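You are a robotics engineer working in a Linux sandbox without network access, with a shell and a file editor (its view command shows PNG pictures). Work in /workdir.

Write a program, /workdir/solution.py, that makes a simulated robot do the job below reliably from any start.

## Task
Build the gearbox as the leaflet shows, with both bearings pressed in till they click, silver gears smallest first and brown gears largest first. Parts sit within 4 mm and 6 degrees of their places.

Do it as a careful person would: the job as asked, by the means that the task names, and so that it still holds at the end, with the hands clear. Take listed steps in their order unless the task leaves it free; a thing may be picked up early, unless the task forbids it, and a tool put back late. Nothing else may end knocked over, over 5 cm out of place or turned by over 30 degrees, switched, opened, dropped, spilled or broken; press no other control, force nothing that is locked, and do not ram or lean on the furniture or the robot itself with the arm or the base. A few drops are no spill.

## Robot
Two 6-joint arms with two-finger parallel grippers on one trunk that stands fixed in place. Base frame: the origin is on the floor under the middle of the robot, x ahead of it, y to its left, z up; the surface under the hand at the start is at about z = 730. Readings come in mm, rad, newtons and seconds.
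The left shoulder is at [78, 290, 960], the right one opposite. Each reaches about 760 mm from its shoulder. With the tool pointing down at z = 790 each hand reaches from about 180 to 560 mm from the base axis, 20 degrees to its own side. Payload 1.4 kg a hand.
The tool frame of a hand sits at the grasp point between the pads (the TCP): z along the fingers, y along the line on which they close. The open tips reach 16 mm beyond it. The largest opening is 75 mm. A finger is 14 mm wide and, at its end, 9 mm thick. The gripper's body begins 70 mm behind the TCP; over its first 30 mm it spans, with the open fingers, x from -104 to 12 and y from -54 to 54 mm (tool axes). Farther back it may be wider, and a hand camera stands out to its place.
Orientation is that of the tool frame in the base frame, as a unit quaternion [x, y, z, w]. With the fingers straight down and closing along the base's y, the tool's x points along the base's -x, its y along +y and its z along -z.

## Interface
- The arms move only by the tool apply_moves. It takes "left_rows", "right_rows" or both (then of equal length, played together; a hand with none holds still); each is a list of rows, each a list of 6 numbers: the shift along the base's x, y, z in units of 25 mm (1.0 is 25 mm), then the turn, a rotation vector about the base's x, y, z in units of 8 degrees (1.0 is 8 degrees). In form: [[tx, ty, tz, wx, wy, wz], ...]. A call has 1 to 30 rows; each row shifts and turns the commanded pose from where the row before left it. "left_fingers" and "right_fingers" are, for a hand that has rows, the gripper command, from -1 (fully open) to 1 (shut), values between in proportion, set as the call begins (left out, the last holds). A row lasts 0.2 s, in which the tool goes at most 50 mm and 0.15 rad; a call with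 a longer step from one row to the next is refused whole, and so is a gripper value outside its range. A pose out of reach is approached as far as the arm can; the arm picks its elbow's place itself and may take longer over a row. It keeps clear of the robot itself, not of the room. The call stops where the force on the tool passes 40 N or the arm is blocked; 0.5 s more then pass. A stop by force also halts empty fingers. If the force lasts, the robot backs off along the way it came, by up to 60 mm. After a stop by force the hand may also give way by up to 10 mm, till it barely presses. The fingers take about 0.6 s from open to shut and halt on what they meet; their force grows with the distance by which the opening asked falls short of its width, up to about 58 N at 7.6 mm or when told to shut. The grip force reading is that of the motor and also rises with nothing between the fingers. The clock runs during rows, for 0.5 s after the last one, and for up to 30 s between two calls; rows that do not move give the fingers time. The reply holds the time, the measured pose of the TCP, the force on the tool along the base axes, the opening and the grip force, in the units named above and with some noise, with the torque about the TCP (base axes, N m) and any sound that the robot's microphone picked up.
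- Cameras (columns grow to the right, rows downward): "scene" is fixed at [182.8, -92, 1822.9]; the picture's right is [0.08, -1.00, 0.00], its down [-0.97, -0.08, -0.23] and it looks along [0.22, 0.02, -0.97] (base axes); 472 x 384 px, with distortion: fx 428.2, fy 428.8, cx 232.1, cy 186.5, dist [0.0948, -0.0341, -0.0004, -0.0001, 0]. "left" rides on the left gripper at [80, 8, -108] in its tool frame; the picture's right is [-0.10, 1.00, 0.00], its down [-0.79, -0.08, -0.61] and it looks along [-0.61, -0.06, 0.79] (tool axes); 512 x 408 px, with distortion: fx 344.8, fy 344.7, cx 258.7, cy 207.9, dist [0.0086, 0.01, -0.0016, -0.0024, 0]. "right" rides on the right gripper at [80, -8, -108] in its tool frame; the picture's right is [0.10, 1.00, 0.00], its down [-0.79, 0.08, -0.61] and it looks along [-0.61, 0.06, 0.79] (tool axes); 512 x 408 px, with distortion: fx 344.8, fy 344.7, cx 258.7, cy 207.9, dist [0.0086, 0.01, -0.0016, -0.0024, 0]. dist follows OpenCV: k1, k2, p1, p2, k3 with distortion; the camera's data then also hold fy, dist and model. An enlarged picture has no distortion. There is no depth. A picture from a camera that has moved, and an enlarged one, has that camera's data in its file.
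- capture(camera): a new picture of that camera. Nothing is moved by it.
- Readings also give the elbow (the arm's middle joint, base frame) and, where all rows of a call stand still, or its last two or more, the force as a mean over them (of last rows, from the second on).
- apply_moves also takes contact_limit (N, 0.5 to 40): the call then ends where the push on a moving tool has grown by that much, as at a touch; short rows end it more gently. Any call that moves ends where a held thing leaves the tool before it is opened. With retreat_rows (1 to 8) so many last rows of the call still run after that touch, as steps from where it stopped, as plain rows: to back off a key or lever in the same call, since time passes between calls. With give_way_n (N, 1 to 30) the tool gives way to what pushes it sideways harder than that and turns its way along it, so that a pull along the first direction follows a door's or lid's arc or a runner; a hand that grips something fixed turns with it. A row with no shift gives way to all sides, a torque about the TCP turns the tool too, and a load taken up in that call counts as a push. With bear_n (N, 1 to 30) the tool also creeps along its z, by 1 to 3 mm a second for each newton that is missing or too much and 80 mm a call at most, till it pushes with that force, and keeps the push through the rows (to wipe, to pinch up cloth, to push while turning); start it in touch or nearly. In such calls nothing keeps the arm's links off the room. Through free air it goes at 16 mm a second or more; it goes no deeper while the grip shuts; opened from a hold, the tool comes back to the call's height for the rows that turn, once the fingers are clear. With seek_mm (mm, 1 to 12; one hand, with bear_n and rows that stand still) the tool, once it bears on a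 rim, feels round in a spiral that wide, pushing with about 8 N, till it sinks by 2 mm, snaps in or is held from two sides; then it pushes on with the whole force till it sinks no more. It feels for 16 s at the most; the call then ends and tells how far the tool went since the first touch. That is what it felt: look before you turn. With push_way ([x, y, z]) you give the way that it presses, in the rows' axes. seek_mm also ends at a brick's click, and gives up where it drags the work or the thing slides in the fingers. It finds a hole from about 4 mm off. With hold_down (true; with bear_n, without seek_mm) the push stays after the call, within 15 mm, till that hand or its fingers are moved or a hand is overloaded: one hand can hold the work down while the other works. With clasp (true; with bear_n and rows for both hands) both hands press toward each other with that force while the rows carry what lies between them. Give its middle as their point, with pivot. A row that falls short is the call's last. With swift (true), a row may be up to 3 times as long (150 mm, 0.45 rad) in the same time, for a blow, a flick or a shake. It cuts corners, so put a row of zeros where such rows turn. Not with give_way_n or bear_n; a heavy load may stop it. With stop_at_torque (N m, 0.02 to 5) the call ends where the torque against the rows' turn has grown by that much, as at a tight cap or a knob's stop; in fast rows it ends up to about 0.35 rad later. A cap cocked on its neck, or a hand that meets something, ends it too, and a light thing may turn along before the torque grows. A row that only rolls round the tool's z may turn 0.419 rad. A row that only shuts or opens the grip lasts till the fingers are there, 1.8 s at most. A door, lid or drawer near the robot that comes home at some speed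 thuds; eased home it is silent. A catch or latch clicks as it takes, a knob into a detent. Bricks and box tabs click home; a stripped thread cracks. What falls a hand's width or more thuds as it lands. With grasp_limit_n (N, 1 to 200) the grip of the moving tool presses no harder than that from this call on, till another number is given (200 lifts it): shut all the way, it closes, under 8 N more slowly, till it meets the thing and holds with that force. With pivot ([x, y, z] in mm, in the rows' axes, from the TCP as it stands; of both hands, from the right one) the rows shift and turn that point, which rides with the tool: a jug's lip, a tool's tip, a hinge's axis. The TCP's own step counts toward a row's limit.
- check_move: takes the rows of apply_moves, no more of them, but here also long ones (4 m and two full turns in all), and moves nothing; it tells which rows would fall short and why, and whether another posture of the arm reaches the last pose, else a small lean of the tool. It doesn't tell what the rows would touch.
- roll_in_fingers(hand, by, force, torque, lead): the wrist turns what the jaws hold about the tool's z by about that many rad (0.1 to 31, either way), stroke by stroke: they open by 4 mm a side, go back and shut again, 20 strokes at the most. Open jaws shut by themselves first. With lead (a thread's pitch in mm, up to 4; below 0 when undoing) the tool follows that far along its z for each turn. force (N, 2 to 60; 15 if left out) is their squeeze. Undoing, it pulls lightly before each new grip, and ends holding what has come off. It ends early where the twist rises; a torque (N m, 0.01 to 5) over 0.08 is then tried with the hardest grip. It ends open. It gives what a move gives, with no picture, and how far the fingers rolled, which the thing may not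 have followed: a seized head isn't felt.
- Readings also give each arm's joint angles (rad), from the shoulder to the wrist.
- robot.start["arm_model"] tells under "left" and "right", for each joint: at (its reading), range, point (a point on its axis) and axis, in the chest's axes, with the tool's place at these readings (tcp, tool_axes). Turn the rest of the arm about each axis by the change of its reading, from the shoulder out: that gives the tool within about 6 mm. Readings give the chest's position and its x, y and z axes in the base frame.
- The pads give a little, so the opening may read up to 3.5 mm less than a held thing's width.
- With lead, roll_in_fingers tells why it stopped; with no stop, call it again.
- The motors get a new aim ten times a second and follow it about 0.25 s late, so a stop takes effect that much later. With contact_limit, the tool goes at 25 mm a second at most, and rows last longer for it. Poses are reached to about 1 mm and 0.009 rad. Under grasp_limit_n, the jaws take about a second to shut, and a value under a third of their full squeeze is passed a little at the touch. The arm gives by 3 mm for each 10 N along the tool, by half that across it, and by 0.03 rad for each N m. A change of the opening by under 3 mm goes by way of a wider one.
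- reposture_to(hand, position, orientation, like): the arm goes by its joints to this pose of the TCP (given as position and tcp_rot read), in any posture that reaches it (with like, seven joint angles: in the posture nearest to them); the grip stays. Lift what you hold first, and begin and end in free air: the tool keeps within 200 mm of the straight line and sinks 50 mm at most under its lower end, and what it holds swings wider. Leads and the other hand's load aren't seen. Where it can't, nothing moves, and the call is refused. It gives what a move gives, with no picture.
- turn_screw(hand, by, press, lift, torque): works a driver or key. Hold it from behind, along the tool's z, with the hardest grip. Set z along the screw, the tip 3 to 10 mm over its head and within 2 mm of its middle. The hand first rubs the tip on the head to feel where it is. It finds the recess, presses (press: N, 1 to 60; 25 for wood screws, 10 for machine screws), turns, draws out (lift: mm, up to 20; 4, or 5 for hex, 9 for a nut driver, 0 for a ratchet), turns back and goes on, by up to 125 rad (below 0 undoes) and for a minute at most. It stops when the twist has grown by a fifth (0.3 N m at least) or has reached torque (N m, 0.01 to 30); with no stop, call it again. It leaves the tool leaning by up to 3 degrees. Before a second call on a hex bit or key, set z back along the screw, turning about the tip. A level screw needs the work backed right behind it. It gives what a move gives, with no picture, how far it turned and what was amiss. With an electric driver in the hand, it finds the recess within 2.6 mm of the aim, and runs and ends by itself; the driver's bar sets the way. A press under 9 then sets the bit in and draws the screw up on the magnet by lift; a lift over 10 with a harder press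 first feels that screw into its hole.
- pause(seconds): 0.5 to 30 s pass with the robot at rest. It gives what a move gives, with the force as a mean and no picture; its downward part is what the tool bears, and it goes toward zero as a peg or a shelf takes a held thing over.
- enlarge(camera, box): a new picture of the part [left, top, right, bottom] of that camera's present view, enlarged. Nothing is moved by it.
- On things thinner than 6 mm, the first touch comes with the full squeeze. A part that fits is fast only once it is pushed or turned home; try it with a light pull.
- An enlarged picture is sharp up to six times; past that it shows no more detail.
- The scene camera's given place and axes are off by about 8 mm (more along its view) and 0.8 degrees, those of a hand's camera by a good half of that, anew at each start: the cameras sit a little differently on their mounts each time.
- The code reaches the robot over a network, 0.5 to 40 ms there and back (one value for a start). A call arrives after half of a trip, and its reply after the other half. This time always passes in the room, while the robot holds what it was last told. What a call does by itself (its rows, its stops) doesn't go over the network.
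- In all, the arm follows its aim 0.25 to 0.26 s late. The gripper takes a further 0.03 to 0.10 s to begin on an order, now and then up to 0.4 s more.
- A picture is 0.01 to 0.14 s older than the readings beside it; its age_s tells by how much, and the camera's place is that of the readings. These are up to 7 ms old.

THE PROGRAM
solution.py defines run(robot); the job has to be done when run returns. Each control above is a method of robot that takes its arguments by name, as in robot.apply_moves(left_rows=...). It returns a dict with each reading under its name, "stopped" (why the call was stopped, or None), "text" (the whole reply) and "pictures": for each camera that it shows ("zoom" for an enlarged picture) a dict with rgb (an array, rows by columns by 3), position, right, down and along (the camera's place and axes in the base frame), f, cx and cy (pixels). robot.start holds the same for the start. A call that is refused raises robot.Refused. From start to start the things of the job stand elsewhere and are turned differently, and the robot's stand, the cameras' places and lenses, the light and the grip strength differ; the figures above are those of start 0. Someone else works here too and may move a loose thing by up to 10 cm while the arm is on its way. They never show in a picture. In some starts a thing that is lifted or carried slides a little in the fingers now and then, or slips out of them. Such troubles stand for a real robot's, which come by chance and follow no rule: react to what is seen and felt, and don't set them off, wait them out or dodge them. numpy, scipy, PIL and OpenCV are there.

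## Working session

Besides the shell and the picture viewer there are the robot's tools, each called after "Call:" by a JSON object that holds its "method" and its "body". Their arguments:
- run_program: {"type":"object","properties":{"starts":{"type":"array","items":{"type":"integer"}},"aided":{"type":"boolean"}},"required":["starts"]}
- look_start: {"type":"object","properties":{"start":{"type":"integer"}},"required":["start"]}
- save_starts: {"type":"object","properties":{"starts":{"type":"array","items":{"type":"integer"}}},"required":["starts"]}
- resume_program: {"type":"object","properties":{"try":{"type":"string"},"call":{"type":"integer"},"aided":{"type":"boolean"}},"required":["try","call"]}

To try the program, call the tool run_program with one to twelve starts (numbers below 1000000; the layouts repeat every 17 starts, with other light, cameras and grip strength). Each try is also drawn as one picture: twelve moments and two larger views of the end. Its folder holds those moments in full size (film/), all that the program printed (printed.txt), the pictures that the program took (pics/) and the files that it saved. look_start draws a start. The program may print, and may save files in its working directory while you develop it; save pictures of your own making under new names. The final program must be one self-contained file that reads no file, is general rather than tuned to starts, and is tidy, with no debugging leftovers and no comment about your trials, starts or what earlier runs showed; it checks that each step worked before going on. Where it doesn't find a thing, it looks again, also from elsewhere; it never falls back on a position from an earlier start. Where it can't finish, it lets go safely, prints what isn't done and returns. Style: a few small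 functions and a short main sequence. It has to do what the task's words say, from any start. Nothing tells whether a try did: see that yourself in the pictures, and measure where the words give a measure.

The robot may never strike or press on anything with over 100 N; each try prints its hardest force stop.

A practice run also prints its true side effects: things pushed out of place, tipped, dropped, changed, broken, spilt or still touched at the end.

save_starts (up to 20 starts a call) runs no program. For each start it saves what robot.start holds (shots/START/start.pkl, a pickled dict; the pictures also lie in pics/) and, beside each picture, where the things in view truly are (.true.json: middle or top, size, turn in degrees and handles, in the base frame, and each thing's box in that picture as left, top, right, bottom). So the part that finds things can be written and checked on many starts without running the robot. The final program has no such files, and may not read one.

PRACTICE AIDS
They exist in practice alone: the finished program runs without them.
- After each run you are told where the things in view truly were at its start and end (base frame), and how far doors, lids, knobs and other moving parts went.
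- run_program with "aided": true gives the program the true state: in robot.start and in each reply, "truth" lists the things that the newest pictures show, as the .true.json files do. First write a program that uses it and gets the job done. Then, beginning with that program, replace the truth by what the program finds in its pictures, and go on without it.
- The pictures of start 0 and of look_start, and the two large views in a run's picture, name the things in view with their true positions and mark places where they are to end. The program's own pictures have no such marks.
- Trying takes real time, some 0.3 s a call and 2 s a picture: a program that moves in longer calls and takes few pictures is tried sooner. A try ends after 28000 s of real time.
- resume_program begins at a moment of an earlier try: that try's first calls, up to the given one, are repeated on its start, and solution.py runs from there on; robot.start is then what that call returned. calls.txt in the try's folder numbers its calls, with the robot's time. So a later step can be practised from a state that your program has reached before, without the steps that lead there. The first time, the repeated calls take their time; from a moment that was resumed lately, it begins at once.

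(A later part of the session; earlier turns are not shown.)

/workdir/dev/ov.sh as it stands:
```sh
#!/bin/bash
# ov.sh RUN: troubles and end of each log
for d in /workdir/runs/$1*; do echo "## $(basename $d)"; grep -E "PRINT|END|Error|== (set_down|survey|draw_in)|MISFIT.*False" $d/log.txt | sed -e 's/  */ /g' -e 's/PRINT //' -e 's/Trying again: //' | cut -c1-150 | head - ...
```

Call:
{"method": "run_program", "body": {"starts": [105,108,109,111,117,122,125,126,128,134,113,110]}}

```text
start 105: the program ran to its end; ended at 974 s after 565 calls; force stops 0; side effects: none; picture: runs/042_start105/film.png
truly, at the start (base frame, mm): silver gear shaft middle [300.0, 343.0, 769.0], turned -42.0 degrees; small silver gear middle [590.0, 248.0, 736.0], turned -136.0 degrees; medium silver gear middle [458.0, -138.0, 736.0], turned -174.0 degrees; large silver gear middle [580.0, -150.0, 740.0], turned 71.0 degrees; brown gear shaft middle [402.0, 313.0, 769.0], turned 111.0 degrees; large brown gear middle [568.0, 8.0, 740.0], turned -53.0 degrees; medium brown gear middle [503.0, 304.0, 736.0], turned -11.0 degrees; small brown gear middle [442.0, -219.0, 736.0], turned 170.0 degrees; shaft bridge middle [316.0, -253.0, 736.0], turned -128.0 degrees; small red-sealed bearing middle [255.0, -70.0, 734.0], turned -9.0 degrees; large red-sealed bearing middle [291.0, 56.0, 741.0], turned -79.0 degrees; shaft block middle [375.0, 203.0, 742.0], turned -90.0 degrees; cork clutch disc middle [368.0, -435.0, 744.0], turned -90.0 degrees; cork clutch disc middle [368.0, -579.0, 744.0], turned -76.0 degrees; ribbed drain board middle [440.0, -507.0, 736.0], turned -90.0 degrees; cork clutch disc middle [512.0, -435.0, 744.0], turned -62.0 degrees
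truly, at the end (base frame, mm): silver gear shaft middle [375.0, 17.0, 782.0], turned 131.0 degrees; small silver gear middle [375.0, 17.0, 773.0], turned 33.0 degrees; medium silver gear middle [375.0, 17.0, 786.0], turned -20.0 degrees; large silver gear middle [375.0, 17.0, 799.0], turned 126.0 degrees; brown gear shaft middle [375.0, -27.0, 782.0], turned 6.0 degrees; large brown gear middle [375.0, -27.0, 773.0], turned -151.0 degrees; medium brown gear middle [375.0, -26.0, 786.0], turned -131.0 degrees; small brown gear middle [375.0, -27.0, 799.0], turned -118.0 degrees; shaft bridge middle [375.0, -5.0, 813.0], turned -90.0 degrees; large red-sealed bearing middle [375.0, -26.0, 758.0], turned -118.0 degrees; yellow bump stop middle [340.0, 480.0, 741.0], turned -90.0 degrees; cork clutch disc middle [368.0, -435.0, 744.0], turned -90.0 degrees; cork clutch disc middle [368.0, -579.0, 744.0], turned -76.0 degrees; black spring cap middle [440.0, 460.0, 739.0], turned -90.0 degrees; ribbed drain board middle [440.0, -507.0, 736.0], turned -90.0 degrees; cork clutch disc middle [512.0, -435.0, 744.0], turned -62.0 degrees
fitted 11 loose False

start 108: the program ran to its end; ended at 981 s after 569 calls; force stops 0; side effects: none; picture: runs/042_start108/film.png
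truly, at the start (base frame, mm): silver gear shaft middle [609.0, 207.0, 773.0], turned -156.0 degrees; small silver gear middle [573.0, -141.0, 740.0], turned 139.0 degrees; medium silver gear middle [467.0, -42.0, 739.0], turned -34.0 degrees; large silver gear middle [548.0, 68.0, 740.0], turned 91.0 degrees; brown gear shaft middle [288.0, -148.0, 769.0], turned 175.0 degrees; large brown gear middle [371.0, -196.0, 736.0], turned -114.0 degrees; medium brown gear middle [398.0, 342.0, 736.0], turned -178.0 degrees; small brown gear middle [528.0, -298.0, 736.0], turned -99.0 degrees; shaft bridge middle [445.0, -245.0, 736.0], turned -97.0 degrees; small red-sealed bearing middle [478.0, 333.0, 734.0], turned -119.0 degrees; large red-sealed bearing middle [454.0, 24.0, 743.0], turned 70.0 degrees; shaft block middle [375.0, 203.0, 742.0], turned -90.0 degrees; long gear tray middle [571.0, 20.0, 735.0], turned -88.0 degrees; cork clutch disc middle [368.0, -435.0, 744.0], turned -90.0 degrees; black spring cap middle [440.0, 460.0, 739.0], turned -90.0 degrees; cork clutch disc middle [512.0, -435.0, 744.0], turned -62.0 degrees
truly, at the end (base frame, mm): silver gear shaft middle [375.0, 17.0, 782.0], turned 107.0 degrees; small silver gear middle [375.0, 16.0, 773.0], turned -23.0 degrees; medium silver gear middle [375.0, 16.0, 786.0], turned 10.0 degrees; large silver gear middle [375.0, 16.0, 799.0], turned 20.0 degrees; brown gear shaft middle [375.0, -27.0, 782.0], turned 125.0 degrees; large brown gear middle [375.0, -27.0, 773.0], turned -58.0 degrees; medium brown gear middle [375.0, -27.0, 786.0], turned 62.0 degrees; small brown gear middle [375.0, -27.0, 799.0], turned -70.0 degrees; shaft bridge middle [375.0, -5.0, 813.0], turned -90.0 degrees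; small red-sealed bearing middle [375.0, 17.0, 760.0], turned 178.0 degrees; large red-sealed bearing middle [375.0, -27.0, 758.0], turned -46.0 degrees; yellow bump stop middle [340.0, 480.0, 741.0], turned -90.0 degrees; cork clutch disc middle [368.0, -435.0, 744.0], turned -90.0 degrees; cork clutch disc middle [368.0, -579.0, 744.0], turned -76.0 degrees; black spring cap middle [440.0, 460.0, 739.0], turned -90.0 degrees; ribbed drain board middle [440.0, -507.0, 736.0], turned -90.0 degrees
fitted 11 loose False

start 109: the program ran to its end; ended at 1025 s after 606 calls; force stops 0; side effects: none; picture: runs/042_start109/film.png
truly, at the start (base frame, mm): silver gear shaft middle [599.0, 296.0, 769.0], turned -142.0 degrees; small silver gear middle [559.0, 34.0, 740.0], turned -139.0 degrees; medium silver gear middle [374.0, -203.0, 736.0], turned 43.0 degrees; large silver gear middle [611.0, 108.0, 740.0], turned 50.0 degrees; brown gear shaft middle [615.0, 242.0, 769.0], turned -27.0 degrees; large brown gear middle [321.0, 36.0, 736.0], turned -9.0 degrees; medium brown gear middle [490.0, 273.0, 736.0], turned 142.0 degrees; small brown gear middle [383.0, -356.0, 736.0], turned -162.0 degrees; shaft bridge middle [497.0, -273.0, 736.0], turned -92.0 degrees; small red-sealed bearing middle [347.0, -117.0, 741.0], turned -105.0 degrees; large red-sealed bearing middle [330.0, 178.0, 741.0], turned 74.0 degrees; shaft block middle [425.0, 153.0, 742.0], turned -90.0 degrees; yellow bump stop middle [390.0, 430.0, 741.0], turned -90.0 degrees; black spring cap middle [490.0, 410.0, 739.0], turned -90.0 degrees; long gear tray middle [606.0, -108.0, 735.0], turned -87.0 degrees
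truly, at the end (base frame, mm): silver gear shaft middle [425.0, -33.0, 782.0], turned 104.0 degrees; medium silver gear middle [426.0, -33.0, 786.0], turned -130.0 degrees; large silver gear middle [425.0, -33.0, 799.0], turned -42.0 degrees; brown gear shaft middle [425.0, -76.0, 782.0], turned -126.0 degrees; large brown gear middle [425.0, -76.0, 773.0], turned -50.0 degrees; medium brown gear middle [425.0, -76.0, 786.0], turned 94.0 degrees; small brown gear middle [425.0, -77.0, 799.0], turned 154.0 degrees; shaft bridge middle [425.0, -55.0, 813.0], turned 90.0 degrees; large red-sealed bearing middle [425.0, -76.0, 758.0], turned -178.0 degrees; yellow bump stop middle [390.0, 430.0, 741.0], turned -90.0 degrees; cork clutch disc middle [418.0, -485.0, 744.0], turned -90.0 degrees; spring collar middle [390.0, 660.0, 739.0], turned -90.0 degrees; black spring cap middle [490.0, 410.0, 739.0], turned -90.0 degrees; cork clutch disc middle [418.0, -629.0, 744.0], turned -76.0 degrees; ribbed drain board middle [490.0, -557.0, 736.0], turned -90.0 degrees; cork clutch disc middle [562.0, -485.0, 744.0], turned -62.0 degrees
fitted 11 loose False

start 111: the program ran to its end; ended at 1067 s after 630 calls; force stops 0; side effects: none; picture: runs/042_start111/film.png
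truly, at the start (base frame, mm): silver gear shaft middle [285.0, 224.0, 769.0], turned 66.0 degrees; small silver gear middle [455.0, 287.0, 736.0], turned -8.0 degrees; medium silver gear middle [540.0, -367.0, 736.0], turned 157.0 degrees; large silver gear middle [404.0, -186.0, 740.0], turned -54.0 degrees; brown gear shaft middle [261.0, 135.0, 769.0], turned 131.0 degrees; large brown gear middle [600.0, 74.0, 740.0], turned 179.0 degrees; medium brown gear middle [560.0, 161.0, 740.0], turned 166.0 degrees; small brown gear middle [555.0, 13.0, 740.0], turned -178.0 degrees; shaft bridge middle [365.0, -285.0, 736.0], turned -17.0 degrees; small red-sealed bearing middle [352.0, 318.0, 734.0], turned 22.0 degrees; large red-sealed bearing middle [456.0, -4.0, 742.0], turned -115.0 degrees; shaft block middle [375.0, 153.0, 742.0], turned -90.0 degrees; long gear tray middle [571.0, -38.0, 735.0], turned -91.0 degrees; yellow bump stop middle [340.0, 430.0, 741.0], turned -90.0 degrees; cork clutch disc middle [368.0, -485.0, 744.0], turned -90.0 degrees; black spring cap middle [440.0, 410.0, 739.0], turned -90.0 degrees
truly, at the end (base frame, mm): silver gear shaft middle [375.0, -33.0, 782.0], turned -4.0 degrees; small silver gear middle [375.0, -34.0, 773.0], turned 43.0 degrees; medium silver gear middle [375.0, -33.0, 786.0], turned -160.0 degrees; large silver gear middle [375.0, -33.0, 799.0], turned 101.0 degrees; brown gear shaft middle [375.0, -76.0, 782.0], turned 119.0 degrees; large brown gear middle [375.0, -77.0, 773.0], turned 72.0 degrees; medium brown gear middle [375.0, -76.0, 786.0], turned 103.0 degrees; small brown gear middle [376.0, -76.0, 799.0], turned 94.0 degrees; shaft bridge middle [375.0, -55.0, 813.0], turned 90.0 degrees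; small red-sealed bearing middle [375.0, -33.0, 760.0], turned -42.0 degrees; large red-sealed bearing middle [375.0, -76.0, 758.0], turned -37.0 degrees; cork clutch disc middle [368.0, -485.0, 744.0], turned -90.0 degrees; black spring cap middle [440.0, 410.0, 739.0], turned -90.0 degrees; cork clutch disc middle [368.0, -629.0, 744.0], turned -76.0 degrees; spring collar middle [340.0, 660.0, 739.0], turned -90.0 degrees; ribbed drain board middle [440.0, -557.0, 736.0], turned -90.0 degrees
fitted 11 loose False

start 117: the program ran to its end; ended at 1121 s after 639 calls; force stops 0; side effects: none; picture: runs/042_start117/film.png
truly, at the start (base frame, mm): silver gear shaft middle [447.0, -87.0, 777.0], turned -144.0 degrees; small silver gear middle [563.0, 252.0, 740.0], turned -114.0 degrees; medium silver gear middle [331.0, -247.0, 736.0], turned 100.0 degrees; large silver gear middle [276.0, -94.0, 736.0], turned 145.0 degrees; brown gear shaft middle [414.0, 315.0, 769.0], turned 123.0 degrees; large brown gear middle [551.0, 51.0, 740.0], turned -50.0 degrees; medium brown gear middle [534.0, -108.0, 740.0], turned -175.0 degrees; small brown gear middle [280.0, 52.0, 736.0], turned 102.0 degrees; shaft bridge middle [370.0, -175.0, 736.0], turned -175.0 degrees; small red-sealed bearing middle [311.0, 307.0, 734.0], turned -134.0 degrees; large red-sealed bearing middle [615.0, 134.0, 743.0], turned -47.0 degrees; shaft block middle [375.0, 203.0, 742.0], turned -90.0 degrees; long gear tray middle [552.0, 6.0, 735.0], turned -88.0 degrees; cork clutch disc middle [368.0, -435.0, 744.0], turned -90.0 degrees; black spring cap middle [440.0, 460.0, 739.0], turned -90.0 degrees; cork clutch disc middle [512.0, -435.0, 744.0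], turned -62.0 degrees
truly, at the end (base frame, mm): silver gear shaft middle [375.0, 16.0, 782.0], turned 161.0 degrees; small silver gear middle [375.0, 17.0, 773.0], turned -118.0 degrees; medium silver gear middle [375.0, 16.0, 786.0], turned 154.0 degrees; large silver gear middle [375.0, 16.0, 799.0], turned -153.0 degrees; brown gear shaft middle [375.0, -26.0, 782.0], turned 28.0 degrees; large brown gear middle [375.0, -26.0, 773.0], turned -161.0 degrees; medium brown gear middle [375.0, -27.0, 786.0], turned -124.0 degrees; small brown gear middle [375.0, -26.0, 799.0], turned 97.0 degrees; shaft bridge middle [375.0, -5.0, 813.0], turned -90.0 degrees; small red-sealed bearing middle [375.0, 17.0, 760.0], turned 98.0 degrees; large red-sealed bearing middle [375.0, -27.0, 758.0], turned -118.0 degrees; cork clutch disc middle [368.0, -435.0, 744.0], turned -90.0 degrees; cork clutch disc middle [368.0, -579.0, 744.0], turned -76.0 degrees; black spring cap middle [440.0, 460.0, 739.0], turned -90.0 degrees; ribbed drain board middle [440.0, -507.0, 736.0], turned -90.0 degrees; cork clutch disc middle [512.0, -435.0, 744.0], turned -62.0 degrees
fitted 11 loose False

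start 122: the program ran to its end; ended at 937 s after 568 calls; force stops 0; side effects: none; picture: runs/042_start122/film.png
truly, at the start (base frame, mm): silver gear shaft middle [300.0, 343.0, 769.0], turned -42.0 degrees; small silver gear middle [590.0, 248.0, 736.0], turned -136.0 degrees; medium silver gear middle [458.0, -138.0, 736.0], turned -174.0 degrees; large silver gear middle [580.0, -151.0, 740.0], turned 71.0 degrees; brown gear shaft middle [402.0, 313.0, 769.0], turned 111.0 degrees; large brown gear middle [568.0, 8.0, 740.0], turned -53.0 degrees; medium brown gear middle [503.0, 304.0, 736.0], turned -11.0 degrees; small brown gear middle [442.0, -219.0, 736.0], turned 170.0 degrees; shaft bridge middle [316.0, -253.0, 736.0], turned -128.0 degrees; small red-sealed bearing middle [255.0, -70.0, 734.0], turned -9.0 degrees; large red-sealed bearing middle [291.0, 56.0, 741.0], turned -80.0 degrees; cork clutch disc middle [368.0, -435.0, 744.0], turned -90.0 degrees; shaft block middle [375.0, 203.0, 742.0], turned -90.0 degrees; cork clutch disc middle [368.0, -579.0, 744.0], turned -76.0 degrees; ribbed drain board middle [440.0, -507.0, 736.0], turned -90.0 degrees; cork clutch disc middle [512.0, -435.0, 744.0], turned -62.0 degrees
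truly, at the end (base frame, mm): silver gear shaft middle [375.0, 17.0, 782.0], turned 130.0 degrees; small silver gear middle [375.0, 17.0, 773.0], turned 34.0 degrees; medium silver gear middle [375.0, 17.0, 786.0], turned -45.0 degrees; large silver gear middle [375.0, 17.0, 799.0], turned 116.0 degrees; brown gear shaft middle [375.0, -26.0, 782.0], turned 7.0 degrees; large brown gear middle [375.0, -26.0, 773.0], turned -152.0 degrees; medium brown gear middle [375.0, -26.0, 786.0], turned -131.0 degrees; small brown gear middle [375.0, -27.0, 799.0], turned -109.0 degrees; shaft bridge middle [375.0, -5.0, 813.0], turned -90.0 degrees; large red-sealed bearing middle [375.0, -27.0, 758.0], turned -116.0 degrees; yellow bump stop middle [340.0, 480.0, 741.0], turned -90.0 degrees; cork clutch disc middle [368.0, -435.0, 744.0], turned -90.0 degrees; cork clutch disc middle [368.0, -579.0, 744.0], turned -76.0 degrees; black spring cap middle [440.0, 460.0, 739.0], turned -90.0 degrees; ribbed drain board middle [440.0, -507.0, 736.0], turned -90.0 degrees; cork clutch disc middle [512.0, -435.0, 744.0], turned -62.0 degrees
fitted 11 loose False

start 125: the program ran to its end; ended at 1413 s after 778 calls; force stops 0; side effects: none; picture: runs/042_start125/film.png
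truly, at the start (base frame, mm): silver gear shaft middle [609.0, 208.0, 773.0], turned -156.0 degrees; small silver gear middle [573.0, -141.0, 740.0], turned 139.0 degrees; medium silver gear middle [467.0, -42.0, 739.0], turned -34.0 degrees; large silver gear middle [548.0, 68.0, 740.0], turned 91.0 degrees; brown gear shaft middle [288.0, -148.0, 769.0], turned 175.0 degrees; large brown gear middle [371.0, -196.0, 736.0], turned -114.0 degrees; medium brown gear middle [398.0, 342.0, 736.0], turned -178.0 degrees; small brown gear middle [528.0, -297.0, 736.0], turned -99.0 degrees; shaft bridge middle [445.0, -245.0, 736.0], turned -97.0 degrees; small red-sealed bearing middle [478.0, 333.0, 734.0], turned -119.0 degrees; large red-sealed bearing middle [454.0, 24.0, 743.0], turned 70.0 degrees; shaft block middle [375.0, 203.0, 742.0], turned -90.0 degrees; cork clutch disc middle [368.0, -435.0, 744.0], turned -90.0 degrees; long gear tray middle [571.0, 20.0, 735.0], turned -88.0 degrees; black spring cap middle [440.0, 460.0, 739.0], turned -90.0 degrees; cork clutch disc middle [512.0, -435.0, 744.0], turned -62.0 degrees
truly, at the end (base frame, mm): silver gear shaft middle [375.0, 17.0, 782.0], turned 118.0 degrees; small silver gear middle [375.0, 16.0, 773.0], turned 87.0 degrees; medium silver gear middle [375.0, 17.0, 786.0], turned 20.0 degrees; large silver gear middle [375.0, 16.0, 799.0], turned 21.0 degrees; brown gear shaft middle [375.0, -27.0, 782.0], turned 128.0 degrees; large brown gear middle [375.0, -27.0, 773.0], turned -57.0 degrees; medium brown gear middle [375.0, -27.0, 786.0], turned 72.0 degrees; small brown gear middle [375.0, -27.0, 799.0], turned -90.0 degrees; shaft bridge middle [375.0, -5.0, 813.0], turned -90.0 degrees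; small red-sealed bearing middle [375.0, 17.0, 760.0], turned 71.0 degrees; large red-sealed bearing middle [375.0, -26.0, 758.0], turned 139.0 degrees; cork clutch disc middle [368.0, -435.0, 744.0], turned -90.0 degrees; cork clutch disc middle [368.0, -579.0, 744.0], turned -76.0 degrees; black spring cap middle [440.0, 460.0, 739.0], turned -90.0 degrees; ribbed drain board middle [440.0, -507.0, 736.0], turned -90.0 degrees; cork clutch disc middle [512.0, -435.0, 744.0], turned -62.0 degrees
fitted 11 loose False

start 126: the program ran to its end; ended at 966 s after 572 calls; force stops 0; side effects: none; picture: runs/042_start126/film.png
truly, at the start (base frame, mm): silver gear shaft middle [599.0, 296.0, 769.0], turned -142.0 degrees; small silver gear middle [559.0, 34.0, 740.0], turned -139.0 degrees; medium silver gear middle [374.0, -203.0, 736.0], turned 43.0 degrees; large silver gear middle [611.0, 108.0, 740.0], turned 50.0 degrees; brown gear shaft middle [615.0, 242.0, 769.0], turned -27.0 degrees; large brown gear middle [321.0, 36.0, 736.0], turned -9.0 degrees; medium brown gear middle [490.0, 273.0, 736.0], turned 142.0 degrees; small brown gear middle [383.0, -356.0, 736.0], turned -162.0 degrees; shaft bridge middle [497.0, -273.0, 736.0], turned -92.0 degrees; small red-sealed bearing middle [347.0, -117.0, 741.0], turned -105.0 degrees; large red-sealed bearing middle [330.0, 178.0, 741.0], turned 74.0 degrees; shaft block middle [425.0, 153.0, 742.0], turned -90.0 degrees; yellow bump stop middle [390.0, 430.0, 741.0], turned -90.0 degrees; black spring cap middle [490.0, 410.0, 739.0], turned -90.0 degrees; long gear tray middle [606.0, -108.0, 735.0], turned -87.0 degrees
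truly, at the end (base frame, mm): silver gear shaft middle [425.0, -34.0, 782.0], turned 91.0 degrees; medium silver gear middle [425.0, -33.0, 786.0], turned -160.0 degrees; large silver gear middle [425.0, -33.0, 799.0], turned 15.0 degrees; brown gear shaft middle [425.0, -77.0, 782.0], turned -103.0 degrees; large brown gear middle [426.0, -76.0, 773.0], turned 69.0 degrees; medium brown gear middle [426.0, -77.0, 786.0], turned 106.0 degrees; small brown gear middle [426.0, -77.0, 799.0], turned 134.0 degrees; shaft bridge middle [425.0, -54.0, 813.0], turned -90.0 degrees; large red-sealed bearing middle [425.0, -76.0, 758.0], turned 67.0 degrees; yellow bump stop middle [390.0, 430.0, 741.0], turned -90.0 degrees; cork clutch disc middle [418.0, -485.0, 744.0], turned -90.0 degrees; spring collar middle [390.0, 660.0, 739.0], turned -90.0 degrees; black spring cap middle [490.0, 410.0, 739.0], turned -90.0 degrees; cork clutch disc middle [418.0, -629.0, 744.0], turned -76.0 degrees; ribbed drain board middle [490.0, -557.0, 736.0], turned -90.0 degrees; cork clutch disc middle [562.0, -485.0, 744.0], turned -62.0 degrees
fitted 11 loose False

start 128: the program ran to its end; ended at 1530 s after 879 calls; force stops 0; side effects: none; picture: runs/042_start128/film.png
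truly, at the start (base frame, mm): silver gear shaft middle [285.0, 224.0, 769.0], turned 66.0 degrees; medium silver gear middle [540.0, -367.0, 736.0], turned 157.0 degrees; large silver gear middle [404.0, -186.0, 740.0], turned -54.0 degrees; brown gear shaft middle [261.0, 135.0, 769.0], turned 131.0 degrees; large brown gear middle [600.0, 74.0, 740.0], turned 179.0 degrees; medium brown gear middle [560.0, 161.0, 740.0], turned 166.0 degrees; small brown gear middle [555.0, 13.0, 740.0], turned -178.0 degrees; shaft bridge middle [365.0, -285.0, 736.0], turned -17.0 degrees; small red-sealed bearing middle [352.0, 318.0, 734.0], turned 22.0 degrees; large red-sealed bearing middle [456.0, -4.0, 742.0], turned -115.0 degrees; yellow bump stop middle [340.0, 430.0, 741.0], turned -90.0 degrees; black spring cap middle [440.0, 410.0, 739.0], turned -90.0 degrees; spring collar middle [340.0, 660.0, 739.0], turned -90.0 degrees; red shock spring middle [510.0, 650.0, 787.0], turned -90.0 degrees; long gear tray middle [571.0, -38.0, 735.0], turned -91.0 degrees; shaft block middle [375.0, 153.0, 742.0], turned -90.0 degrees
truly, at the end (base frame, mm): silver gear shaft middle [375.0, -33.0, 782.0], turned -179.0 degrees; small silver gear middle [375.0, -33.0, 773.0], turned 92.0 degrees; medium silver gear middle [375.0, -33.0, 786.0], turned -160.0 degrees; large silver gear middle [375.0, -33.0, 799.0], turned 101.0 degrees; brown gear shaft middle [375.0, -77.0, 782.0], turned 130.0 degrees; large brown gear middle [375.0, -77.0, 773.0], turned 71.0 degrees; medium brown gear middle [375.0, -77.0, 786.0], turned 136.0 degrees; small brown gear middle [375.0, -77.0, 799.0], turned 94.0 degrees; shaft bridge middle [375.0, -55.0, 813.0], turned 90.0 degrees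; small red-sealed bearing middle [375.0, -33.0, 760.0], turned -92.0 degrees; yellow bump stop middle [340.0, 430.0, 741.0], turned -90.0 degrees; cork clutch disc middle [368.0, -485.0, 744.0], turned -90.0 degrees; cork clutch disc middle [368.0, -629.0, 744.0], turned -76.0 degrees; black spring cap middle [440.0, 410.0, 739.0], turned -90.0 degrees; ribbed drain board middle [440.0, -557.0, 736.0], turned -90.0 degrees; spring collar middle [340.0, 660.0, 739.0], turned -90.0 degrees
fitted 11 loose False

start 134: the program ran to its end; ended at 1204 s after 678 calls; force stops 0; side effects: none; picture: runs/042_start134/film.png
truly, at the start (base frame, mm): silver gear shaft middle [447.0, -87.0, 777.0], turned -144.0 degrees; small silver gear middle [563.0, 252.0, 740.0], turned -114.0 degrees; medium silver gear middle [331.0, -247.0, 736.0], turned 100.0 degrees; large silver gear middle [276.0, -94.0, 736.0], turned 145.0 degrees; brown gear shaft middle [414.0, 315.0, 769.0], turned 123.0 degrees; large brown gear middle [551.0, 51.0, 740.0], turned -50.0 degrees; medium brown gear middle [534.0, -108.0, 740.0], turned -175.0 degrees; small brown gear middle [280.0, 52.0, 736.0], turned 102.0 degrees; shaft bridge middle [370.0, -175.0, 736.0], turned -175.0 degrees; small red-sealed bearing middle [311.0, 307.0, 734.0], turned -134.0 degrees; large red-sealed bearing middle [615.0, 134.0, 743.0], turned -47.0 degrees; shaft block middle [375.0, 203.0, 742.0], turned -90.0 degrees; cork clutch disc middle [368.0, -435.0, 744.0], turned -90.0 degrees; long gear tray middle [552.0, 6.0, 735.0], turned -88.0 degrees; cork clutch disc middle [512.0, -435.0, 744.0], turned -62.0 degrees; ribbed drain board middle [440.0, -507.0, 736.0], turned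 -90.0 degrees
truly, at the end (base frame, mm): silver gear shaft middle [375.0, 16.0, 782.0], turned 161.0 degrees; medium silver gear middle [376.0, 17.0, 786.0], turned 170.0 degrees; large silver gear middle [375.0, 16.0, 799.0], turned -153.0 degrees; brown gear shaft middle [375.0, -26.0, 782.0], turned -118.0 degrees; large brown gear middle [375.0, -26.0, 773.0], turned -161.0 degrees; medium brown gear middle [375.0, -26.0, 786.0], turned -124.0 degrees; small brown gear middle [375.0, -26.0, 799.0], turned -37.0 degrees; shaft bridge middle [375.0, -5.0, 813.0], turned -90.0 degrees; small red-sealed bearing middle [375.0, 17.0, 760.0], turned 109.0 degrees; large red-sealed bearing middle [375.0, -27.0, 758.0], turned 11.0 degrees; yellow bump stop middle [340.0, 480.0, 741.0], turned -90.0 degrees; cork clutch disc middle [368.0, -435.0, 744.0], turned -90.0 degrees; cork clutch disc middle [368.0, -579.0, 744.0], turned -76.0 degrees; black spring cap middle [440.0, 460.0, 739.0], turned -90.0 degrees; ribbed drain board middle [440.0, -507.0, 736.0], turned -90.0 degrees; cork clutch disc middle [512.0, -435.0, 744.0], turned -62.0 degrees
fitted 11 loose False

start 113: the program ran to its end; ended at 1440 s after 805 calls; force stops 0; side effects: none; picture: runs/042_start113/film.png
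truly, at the start (base frame, mm): silver gear shaft middle [471.0, 53.0, 777.0], turned -177.0 degrees; small silver gear middle [377.0, -103.0, 736.0], turned -129.0 degrees; medium silver gear middle [446.0, -264.0, 736.0], turned 12.0 degrees; large silver gear middle [625.0, 104.0, 740.0], turned 18.0 degrees; brown gear shaft middle [397.0, 229.0, 742.0], turned 13.0 degrees; large brown gear middle [666.0, -8.0, 740.0], turned 22.0 degrees; medium brown gear middle [490.0, 278.0, 736.0], turned -83.0 degrees; small brown gear middle [757.0, -365.0, 736.0], turned 42.0 degrees; shaft bridge middle [452.0, -364.0, 736.0], turned 29.0 degrees; small red-sealed bearing middle [548.0, -31.0, 742.0], turned -102.0 degrees; large red-sealed bearing middle [629.0, 209.0, 736.0], turned 34.0 degrees; yellow bump stop middle [440.0, 380.0, 741.0], turned -90.0 degrees; shaft block middle [444.0, 103.0, 742.0], turned -94.0 degrees; spring collar middle [440.0, 610.0, 739.0], turned -90.0 degrees; black spring cap middle [540.0, 360.0, 739.0], turned -90.0 degrees; long gear tray middle [645.0, -105.0, 735.0], turned -90.0 degrees
truly, at the end (base frame, mm): silver gear shaft middle [475.0, -83.0, 782.0], turned 161.0 degrees; small silver gear middle [475.0, -83.0, 773.0], turned -172.0 degrees; medium silver gear middle [475.0, -83.0, 786.0], turned 180.0 degrees; large silver gear middle [475.0, -83.0, 799.0], turned -39.0 degrees; brown gear shaft middle [475.0, -127.0, 782.0], turned -136.0 degrees; large brown gear middle [475.0, -127.0, 773.0], turned 2.0 degrees; medium brown gear middle [475.0, -127.0, 786.0], turned 133.0 degrees; small brown gear middle [475.0, -126.0, 799.0], turned -28.0 degrees; shaft bridge middle [475.0, -105.0, 813.0], turned 90.0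 degrees; yellow bump stop middle [440.0, 380.0, 741.0], turned -90.0 degrees; spring collar middle [440.0, 610.0, 739.0], turned -90.0 degrees; cork clutch disc middle [468.0, -535.0, 744.0], turned -90.0 degrees; black spring cap middle [540.0, 360.0, 739.0], turned -90.0 degrees
fitted 11 loose False

start 110: the program ran to its end; ended at 1625 s after 931 calls; force stops 1, the hardest at 47 N; side effects: none; picture: runs/042_start110/film.png
truly, at the start (base frame, mm): silver gear shaft middle [461.0, 260.0, 769.0], turned -103.0 degrees; small silver gear middle [508.0, 276.0, 736.0], turned 102.0 degrees; medium silver gear middle [724.0, -264.0, 736.0], turned -143.0 degrees; large silver gear middle [461.0, -186.0, 740.0], turned -59.0 degrees; brown gear shaft middle [474.0, 328.0, 769.0], turned -106.0 degrees; large brown gear middle [597.0, -65.0, 740.0], turned 151.0 degrees; medium brown gear middle [591.0, -148.0, 740.0], turned 124.0 degrees; small brown gear middle [575.0, 79.0, 740.0], turned -6.0 degrees; shaft bridge middle [401.0, -289.0, 736.0], turned -12.0 degrees; small red-sealed bearing middle [427.0, 199.0, 742.0], turned -19.0 degrees; large red-sealed bearing middle [351.0, -188.0, 740.0], turned 45.0 degrees; cork clutch disc middle [418.0, -485.0, 744.0], turned -90.0 degrees; yellow bump stop middle [390.0, 430.0, 741.0], turned -90.0 degrees; cork clutch disc middle [418.0, -629.0, 744.0], turned -76.0 degrees; black spring cap middle [490.0, 410.0, 739.0], turned -90.0 degrees; ribbed drain board middle [490.0, -557.0, 736.0], turned -90.0 degrees
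truly, at the end (base frame, mm): silver gear shaft middle [436.0, 262.0, 740.0], turned 67.0 degrees; small silver gear middle [519.0, 277.0, 736.0], turned 109.0 degrees; medium silver gear middle [724.0, -264.0, 736.0], turned -143.0 degrees; large silver gear middle [461.0, -186.0, 740.0], turned -59.0 degrees; brown gear shaft middle [484.0, 368.0, 747.0], turned -126.0 degrees; large brown gear middle [597.0, -65.0, 740.0], turned 151.0 degrees; medium brown gear middle [591.0, -148.0, 740.0], turned 124.0 degrees; small brown gear middle [575.0, 79.0, 740.0], turned -6.0 degrees; shaft bridge middle [401.0, -289.0, 736.0], turned -12.0 degrees; small red-sealed bearing middle [425.0, -33.0, 760.0], turned -71.0 degrees; large red-sealed bearing middle [425.0, -76.0, 758.0], turned 56.0 degrees; yellow bump stop middle [390.0, 430.0, 741.0], turned -90.0 degrees; cork clutch disc middle [418.0, -485.0, 744.0], turned -90.0 degrees; cork clutch disc middle [418.0, -629.0, 744.0], turned -76.0 degrees; black spring cap middle [491.0, 424.0, 739.0], turned -85.0 degrees; spring collar middle [390.0, 660.0, 739.0], turned -90.0 degrees
fitted 2 loose False
```

```bash
cd /workdir/dev; ./ov.sh 042 | cut -c1-150; grep -E "==|plan|PRINT|hold |find|map" ../runs/042_start110/log.txt | cut -c1-190 | sed -n 1,90p
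```

```text
## 042_start105
 60.2 == survey
 784.8 the small brown gear is not where it should be.
 789.6 == survey
 964.9 The gearbox is built.
 973.5 END real 1398 cpu 182 calls 565 fitted 11 clicks 2 housing [389. -39.4 730. ]
## 042_start108
 62.6 == survey
 250.6 MISFIT small bearing False [ 0.1 -0.9 -0.7] 9.0
 973.0 The gearbox is built.
 981.5 END real 1379 cpu 173 calls 569 fitted 11 clicks 2 housing [375.3 -7.6 730. ]
## 042_start109
 61.5 == survey
 464.3 the brown shaft is not where it should be.
 468.1 == survey
1016.0 The gearbox is built.
1024.5 END real 1468 cpu 181 calls 606 fitted 11 clicks 2 housing [428.4 -63.7 730. ]
## 042_start110
 66.0 == survey
 425.8 the silver shaft is not where it should be.
 425.8 == survey
 436.0 the silver shaft is not where it should be.
 436.0 == survey
 455.2 the silver shaft is not where it should be.
 455.2 == survey
 478.0 there is no way to take the silver shaft.
 478.0 == survey
 555.9 the silver shaft is not where it should be.
 559.1 == survey
 622.7 the silver shaft is not where it should be.
 630.5 == survey
 712.7 can't tell how the silver shaft sits in the fingers.
## 042_start111
 64.5 == survey
 684.7 the medium brown gear is not where it should be.
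 688.8 == survey
1058.6 The gearbox is built.
1067.3 END real 1519 cpu 190 calls 630 fitted 11 clicks 2 housing [374.5 -61.9 730. ]
## 042_start113
 68.5 == survey
 194.5 == set_down right calls 120
 540.4 == set_down left calls 305
 714.9 == set_down left calls 381
1066.7 == draw_in small brown gear calls 599
1121.0 == draw_in small brown gear calls 626
1207.3 == set_down right calls 670
1431.1 The gearbox is built.
1439.8 END real 1870 cpu 256 calls 805 fitted 11 clicks 2 housing [ 485.7 -130.5 730. ]
## 042_start117
 62.2 == survey
 311.4 the large bearing is not where it should be.
 318.3 == survey
 346.0 the large bearing is not where it should be.
 351.5 == survey
 897.4 the fingers did not get down round the small brown gear.
1113.1 The gearbox is built.
1121.4 END real 1577 cpu 231 calls 639 fitted 11 clicks 2 housing [382.7 -26.9 730. ]
## 042_start122
 65.8 == survey
 929.0 The gearbox is built.
 937.2 END real 1345 cpu 173 calls 568 fitted 11 clicks 2 housing [393.4 -40.5 730. ]
## 042_start125
 62.8 == survey
 352.2 the small bearing did not go in.
 357.5 == set_down left calls 192
 425.5 the small bearing is not where it should be.
 425.5 == survey
 478.2 the small bearing is not where it should be.
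 486.8 == survey
 953.3 the small silver gear is not where it should be.
 958.9 == survey
1067.0 the medium brown gear is not where it should be.
1071.0 == survey
1405.7 The gearbox is built.
1413.5 END real 1948 cpu 283 calls 778 fitted 11 clicks 2 housing [379.5 -16.9 730. ]
## 042_start126
 60.9 == survey
 839.3 the large silver gear is not where it should be.
 844.8 == survey
 958.5 The gearbox is built.
 966.0 END real 1392 cpu 182 calls 572 fitted 11 clicks 2 housing [426.6 -63.5 730. ]
## 042_start128
 63.1 == survey
 449.4 the silver shaft is not where it should be.
 455.5 == survey
 526.5 the silver shaft is not where it should be.
 526.5 == survey
 594.7 the silver shaft is not where it should be.
 599.8 == survey
 649.5 the silver shaft is not where it should be.
 653.6 == survey
 729.5 the silver shaft is not where it should be.
 729.5 == survey
 831.4 == set_down left calls 479
1521.8 The gearbox is built.
1529.5 END real 2120 cpu 329 calls 879 fitted 11 clicks 2 housing [375.5 -55.9 730. ]
## 042_start134
 61.9 == survey
 311.0 == set_down left calls 168
 385.1 the large bearing is not where it should be.
 388.1 == survey
 578.0 the brown shaft is not where it should be.
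 581.5 == survey
 616.0 == set_down left calls 342
1196.5 The gearbox is built.
1204.2 END real 1683 cpu 258 calls 678 fitted 11 clicks 2 housing [379.1 -22.7 730. ]
  66.0 == survey
 153.3  map small bearing [418 218 736] 0.97; large bearing [ 345 -172  740] 0.99; silver shaft [455 280 764] 0.62; brown shaft [467 347 767] 0.73; large brown gear [594 -46 739] 0.83; small
 153.3  plan large brown gear cost 17.6 right slant 30 off 3 pitch 30 head 45 skew 0 play 14 at [593.9 -46.5 738.7]
 153.3  plan medium brown gear cost 15.2 right slant 25 off 3 pitch 25 head 18 skew 0 play 14 at [ 588.1 -129.5  738.5]
 153.3  plan small brown gear cost 17.4 left slant 30 off 3 pitch 30 head -3 skew 0 play 14 at [567.9  96.9 739.6]
 153.3  plan large silver gear cost 14.8 right slant 0 off 0 pitch 12 head -88 skew 0 play 14 at [ 455.7 -169.5  740.1]
 153.3 == pick small bearing calls 100
 153.3  plan small bearing cost 11.6 left slant 0 off 0 pitch 0 head -78 skew 0 play 14 at [418.  218.  736.3]
 177.1  plan small bearing cost 7.6 left slant 0 off 0 pitch 0 head -86 skew 0 play 14 at [419.9 214.3 738.5]
 214.7 == deliver left small bearing calls 125
 214.7  hold small bearing [-0.5 -0.3 17.4] slant -2.1 side -0.0 w 26.5
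 214.7 == place left small bearing calls 126
 227.2  hold small bearing [ 0.3  0.1 15.9] slant -2.1 side -0.0 w 26.5
 258.6 == make_fast small bearing calls 144
 258.6 == inspect small bearing calls 144
 258.6 == press left small bearing calls 146
 277.5 == inspect small bearing calls 157
 277.5 == pick large bearing calls 159
 277.5  plan large bearing cost 10.9 right slant 5 off 1 pitch 8 head -67 skew 0 play 14 at [ 345.4 -172.   740. ]
 297.0  plan large bearing cost 2.7 right slant 5 off 1 pitch 17 head 49 skew 0 play 14 at [ 345.8 -171.1  739.5]
 325.4 == deliver right large bearing calls 179
 325.4  hold large bearing [ 0.2  0.2 17.8] slant 4.7 side -0.0 w 39.0
 325.4 == place right large bearing calls 180
 335.6  hold large bearing [ 1.   0.3 17.5] slant 4.7 side -0.0 w 38.9
 371.3 == make_fast large bearing calls 202
 371.3 == inspect large bearing calls 202
 371.3 == press right large bearing calls 204
 390.5 == inspect large bearing calls 215
 390.5 == pick silver shaft calls 217
 390.5  plan silver shaft cost 1.3 left slant 20 off 0 pitch 25 head 59 skew 0 play 14 at [454.8 274.5 763.9]
 401.8  plan silver shaft cost 1.0 left slant 20 off 0 pitch 20 head 1 skew 0 play 14 at [453.9 279.5 765.6]
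 425.8 PRINT Trying again: the silver shaft is not where it should be.
 425.8 == survey
 428.9   find#98 silver shaft 0.57 [454. 365. 774.] t46 | 0.56 [460. 368. 764.] t50 | 0.51 [479. 387. 737.] t17
 428.9  map silver shaft [489 394 714] 0.60; brown shaft [468 349 762] 0.73; large brown gear [594 -46 739] 0.83; small silver gear [501 296 731] 0.91; medium brown gear [ 588 -129  739] 0.8
 428.9 == pick silver shaft calls 241
 428.9  plan silver shaft cost 519.4 left slant 25 off 0 pitch 26 head -103 skew 0 play 14 at [489.4 394.1 714.2]
 436.0 PRINT Trying again: the silver shaft is not where it should be.
 436.0 == survey
 439.6   find#103 silver shaft 0.58 [470. 386. 747.] t81 | 0.52 [461. 391. 774.] t38 | 0.44 [573. 251. 776.] t30
 446.0   find#105 silver shaft 0.65 [484. 401. 740.] t69 | 0.60 [476. 383. 754.] t27 | 0.56 [582. 404. 751.] t42
 446.0  map silver shaft [484 401 740] 0.65; brown shaft [468 349 762] 0.73; large brown gear [594 -46 739] 0.83; small silver gear [501 296 731] 0.91; medium brown gear [ 588 -129  739] 0.8
 446.0 == pick silver shaft calls 252
 446.0  plan silver shaft cost 520.5 left slant 20 off 0 pitch 87 head -23 skew 0 play 14 at [483.8 401.2 740.2]
 455.2 PRINT Trying again: the silver shaft is not where it should be.
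 455.2 == survey
 458.9   find#107 silver shaft 0.40 [575. 392. 763.] t16
 465.6   find#109 silver shaft 0.64 [484. 400. 742.] t68 | 0.62 [478. 385. 752.] t27 | 0.57 [472. 379. 760.] t29
 471.4   find#113 silver shaft 0.63 [484. 392. 733.] t72 | 0.58 [589. 396. 742.] t42 | 0.58 [587. 395. 743.] t42
 471.4  map silver shaft [485 392 732] 0.64; brown shaft [468 349 762] 0.73; large brown gear [594 -46 739] 0.83; small silver gear [501 296 731] 0.91; medium brown gear [ 588 -129  739] 0.8
 471.4 == pick silver shaft calls 270
 471.4  plan silver shaft cost 523.7 left slant 30 off 0 pitch 72 head 20 skew 0 play 14 at [485.4 392.3 731.7]
 478.0  plan silver shaft cost 530.3 left slant 35 off 0 pitch 47 head 45 skew 0 play 14 at [471.6 388.9 744.8]
 478.0 PRINT Trying again: there is no way to take the silver shaft.
 478.0 == survey
 486.0   find#117 silver shaft 0.45 [598. 236. 748.] t66 | 0.41 [585. 242. 762.] t65 | 0.39 [576. 390. 761.] t20
 492.9   find#121 silver shaft 0.62 [472. 382. 756.] t30 | 0.53 [599. 399. 738.] t41 | 0.45 [487. 384. 753.] t118
 498.9   find#124 silver shaft 0.60 [481. 389. 738.] t76 | 0.60 [464. 389. 759.] t63 | 0.51 [438. 362. 775.] t123
 503.4   find#128 silver shaft 0.63 [488. 389. 732.] t73 | 0.52 [497. 400. 729.] t64 | 0.51 [481. 382. 731.] t91
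 509.0   find#133 silver shaft 0.47 [636.  44. 750.] t117 | 0.41 [628. 178. 756.] t49 | 0.39 [523. 104. 757.] t52
 514.1   find#135 silver shaft 0.62 [350. 272. 727.] t94 | 0.57 [328. 272. 787.] t27 | 0.52 [342. 273. 739.] t94
 514.1  map silver shaft [346 273 738] 0.74; brown shaft [468 349 762] 0.73; large brown gear [594 -46 739] 0.83; small silver gear [498 298 731] 0.91; medium brown gear [ 588 -129  739] 0.8
 514.1 == pick silver shaft calls 307
 514.1  plan silver shaft cost 45.5 left slant -90 off 0 pitch 10 head -88 skew 0 play 14 at [345.9 272.8 738.2]
 523.1  plan silver shaft cost 39.5 left slant 100 off 0 pitch 4 head 91 skew 0 play 14 at [343.4 274.1 737.4]
 555.9 PRINT Trying again: the silver shaft is not where it should be.
 559.1 == survey
 566.2   find#143 silver shaft 0.63 [371. 252. 740.] t45 | 0.58 [464. 374. 747.] t59 | 0.54 [380. 249. 728.] t101
 572.9   find#145 silver shaft 0.58 [365. 241. 751.] t100 | 0.56 [380. 249. 738.] t96 | 0.56 [491. 402. 738.] t54
 582.2   find#147 silver shaft 0.56 [374. 253. 735.] t62 | 0.53 [369. 264. 751.] t53 | 0.50 [471. 233. 768.] t65
 588.4   find#148 silver shaft 0.68 [586. 392. 743.] t49 | 0.58 [541. 383. 765.] t48 | 0.58 [442. 372. 761.] t75
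 595.4   find#154 silver shaft 0.61 [369. 249. 752.] t33 | 0.54 [362. 254. 770.] t39 | 0.51 [375. 251. 743.] t89
 595.4  map silver shaft [369 249 752] 0.66; brown shaft [468 349 762] 0.73; large brown gear [594 -46 739] 0.83; small silver gear [498 298 731] 0.91; medium brown gear [ 588 -129  739] 0.8
 595.4 == pick silver shaft calls 351
 595.4  plan silver shaft cost 2.8 left slant 20 off 0 pitch 29 head 80 skew 0 play 14 at [369.1 249.4 752.2]
 603.1  plan silver shaft cost 2.7 left slant 20 off 0 pitch 31 head 79 skew 0 play 14 at [376.8 246.4 741.7]
 622.7 PRINT Trying again: the silver shaft is not where it should be.
 630.5 == survey
 637.0   find#160 silver shaft 0.59 [373. 250. 742.] t101 | 0.52 [369. 252. 751.] t35 | 0.51 [367. 250. 755.] t42
 644.2   find#162 silver shaft 0.60 [380. 250. 737.] t96 | 0.57 [371. 243. 745.] t98 | 0.41 [522. 212. 756.] t48
 654.1   find#163 silver shaft 0.62 [369. 263. 752.] t54 | 0.59 [366. 269. 762.] t52 | 0.58 [374. 254. 739.] t60
 660.9   find#164 silver shaft 0.57 [364. 251. 744.] t57 | 0.53 [378. 251. 735.] t96 | 0.49 [476.  62. 749.] t99
 666.8   find#165 silver shaft 0.61 [366. 249. 755.] t32 | 0.46 [389.  80. 773.] t35 | 0.44 [370. 232. 745.] t141
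 672.3   find#166 silver shaft 0.43 [633.  32. 751.] t122 | 0.39 [584.  60. 783.] t65 | 0.34 [632.  45. 754.] t117
 672.3  map silver shaft [366 249 755] 0.70; brown shaft [475 386 744] 0.76; large brown gear [594 -46 739] 0.83; small silver gear [498 298 731] 0.91; medium brown gear [ 588 -129  739] 0.8
 672.3 == pick silver shaft calls 387
 672.3  plan silver shaft cost 3.5 left slant 15 off 0 pitch 47 head -26 skew 0 play 14 at [366.5 248.5 755. ]
 678.6  plan silver shaft cost 2.9 left slant 20 off 0 pitch 50 head -20 skew 0 play 14 at [380.2 242.6 731.2]
 712.7 == deliver left silver shaft calls 412
 712.7  hold silver shaft [-3.3 -0.  10.9] slant 20.6 side 0.0 w 15.2
```

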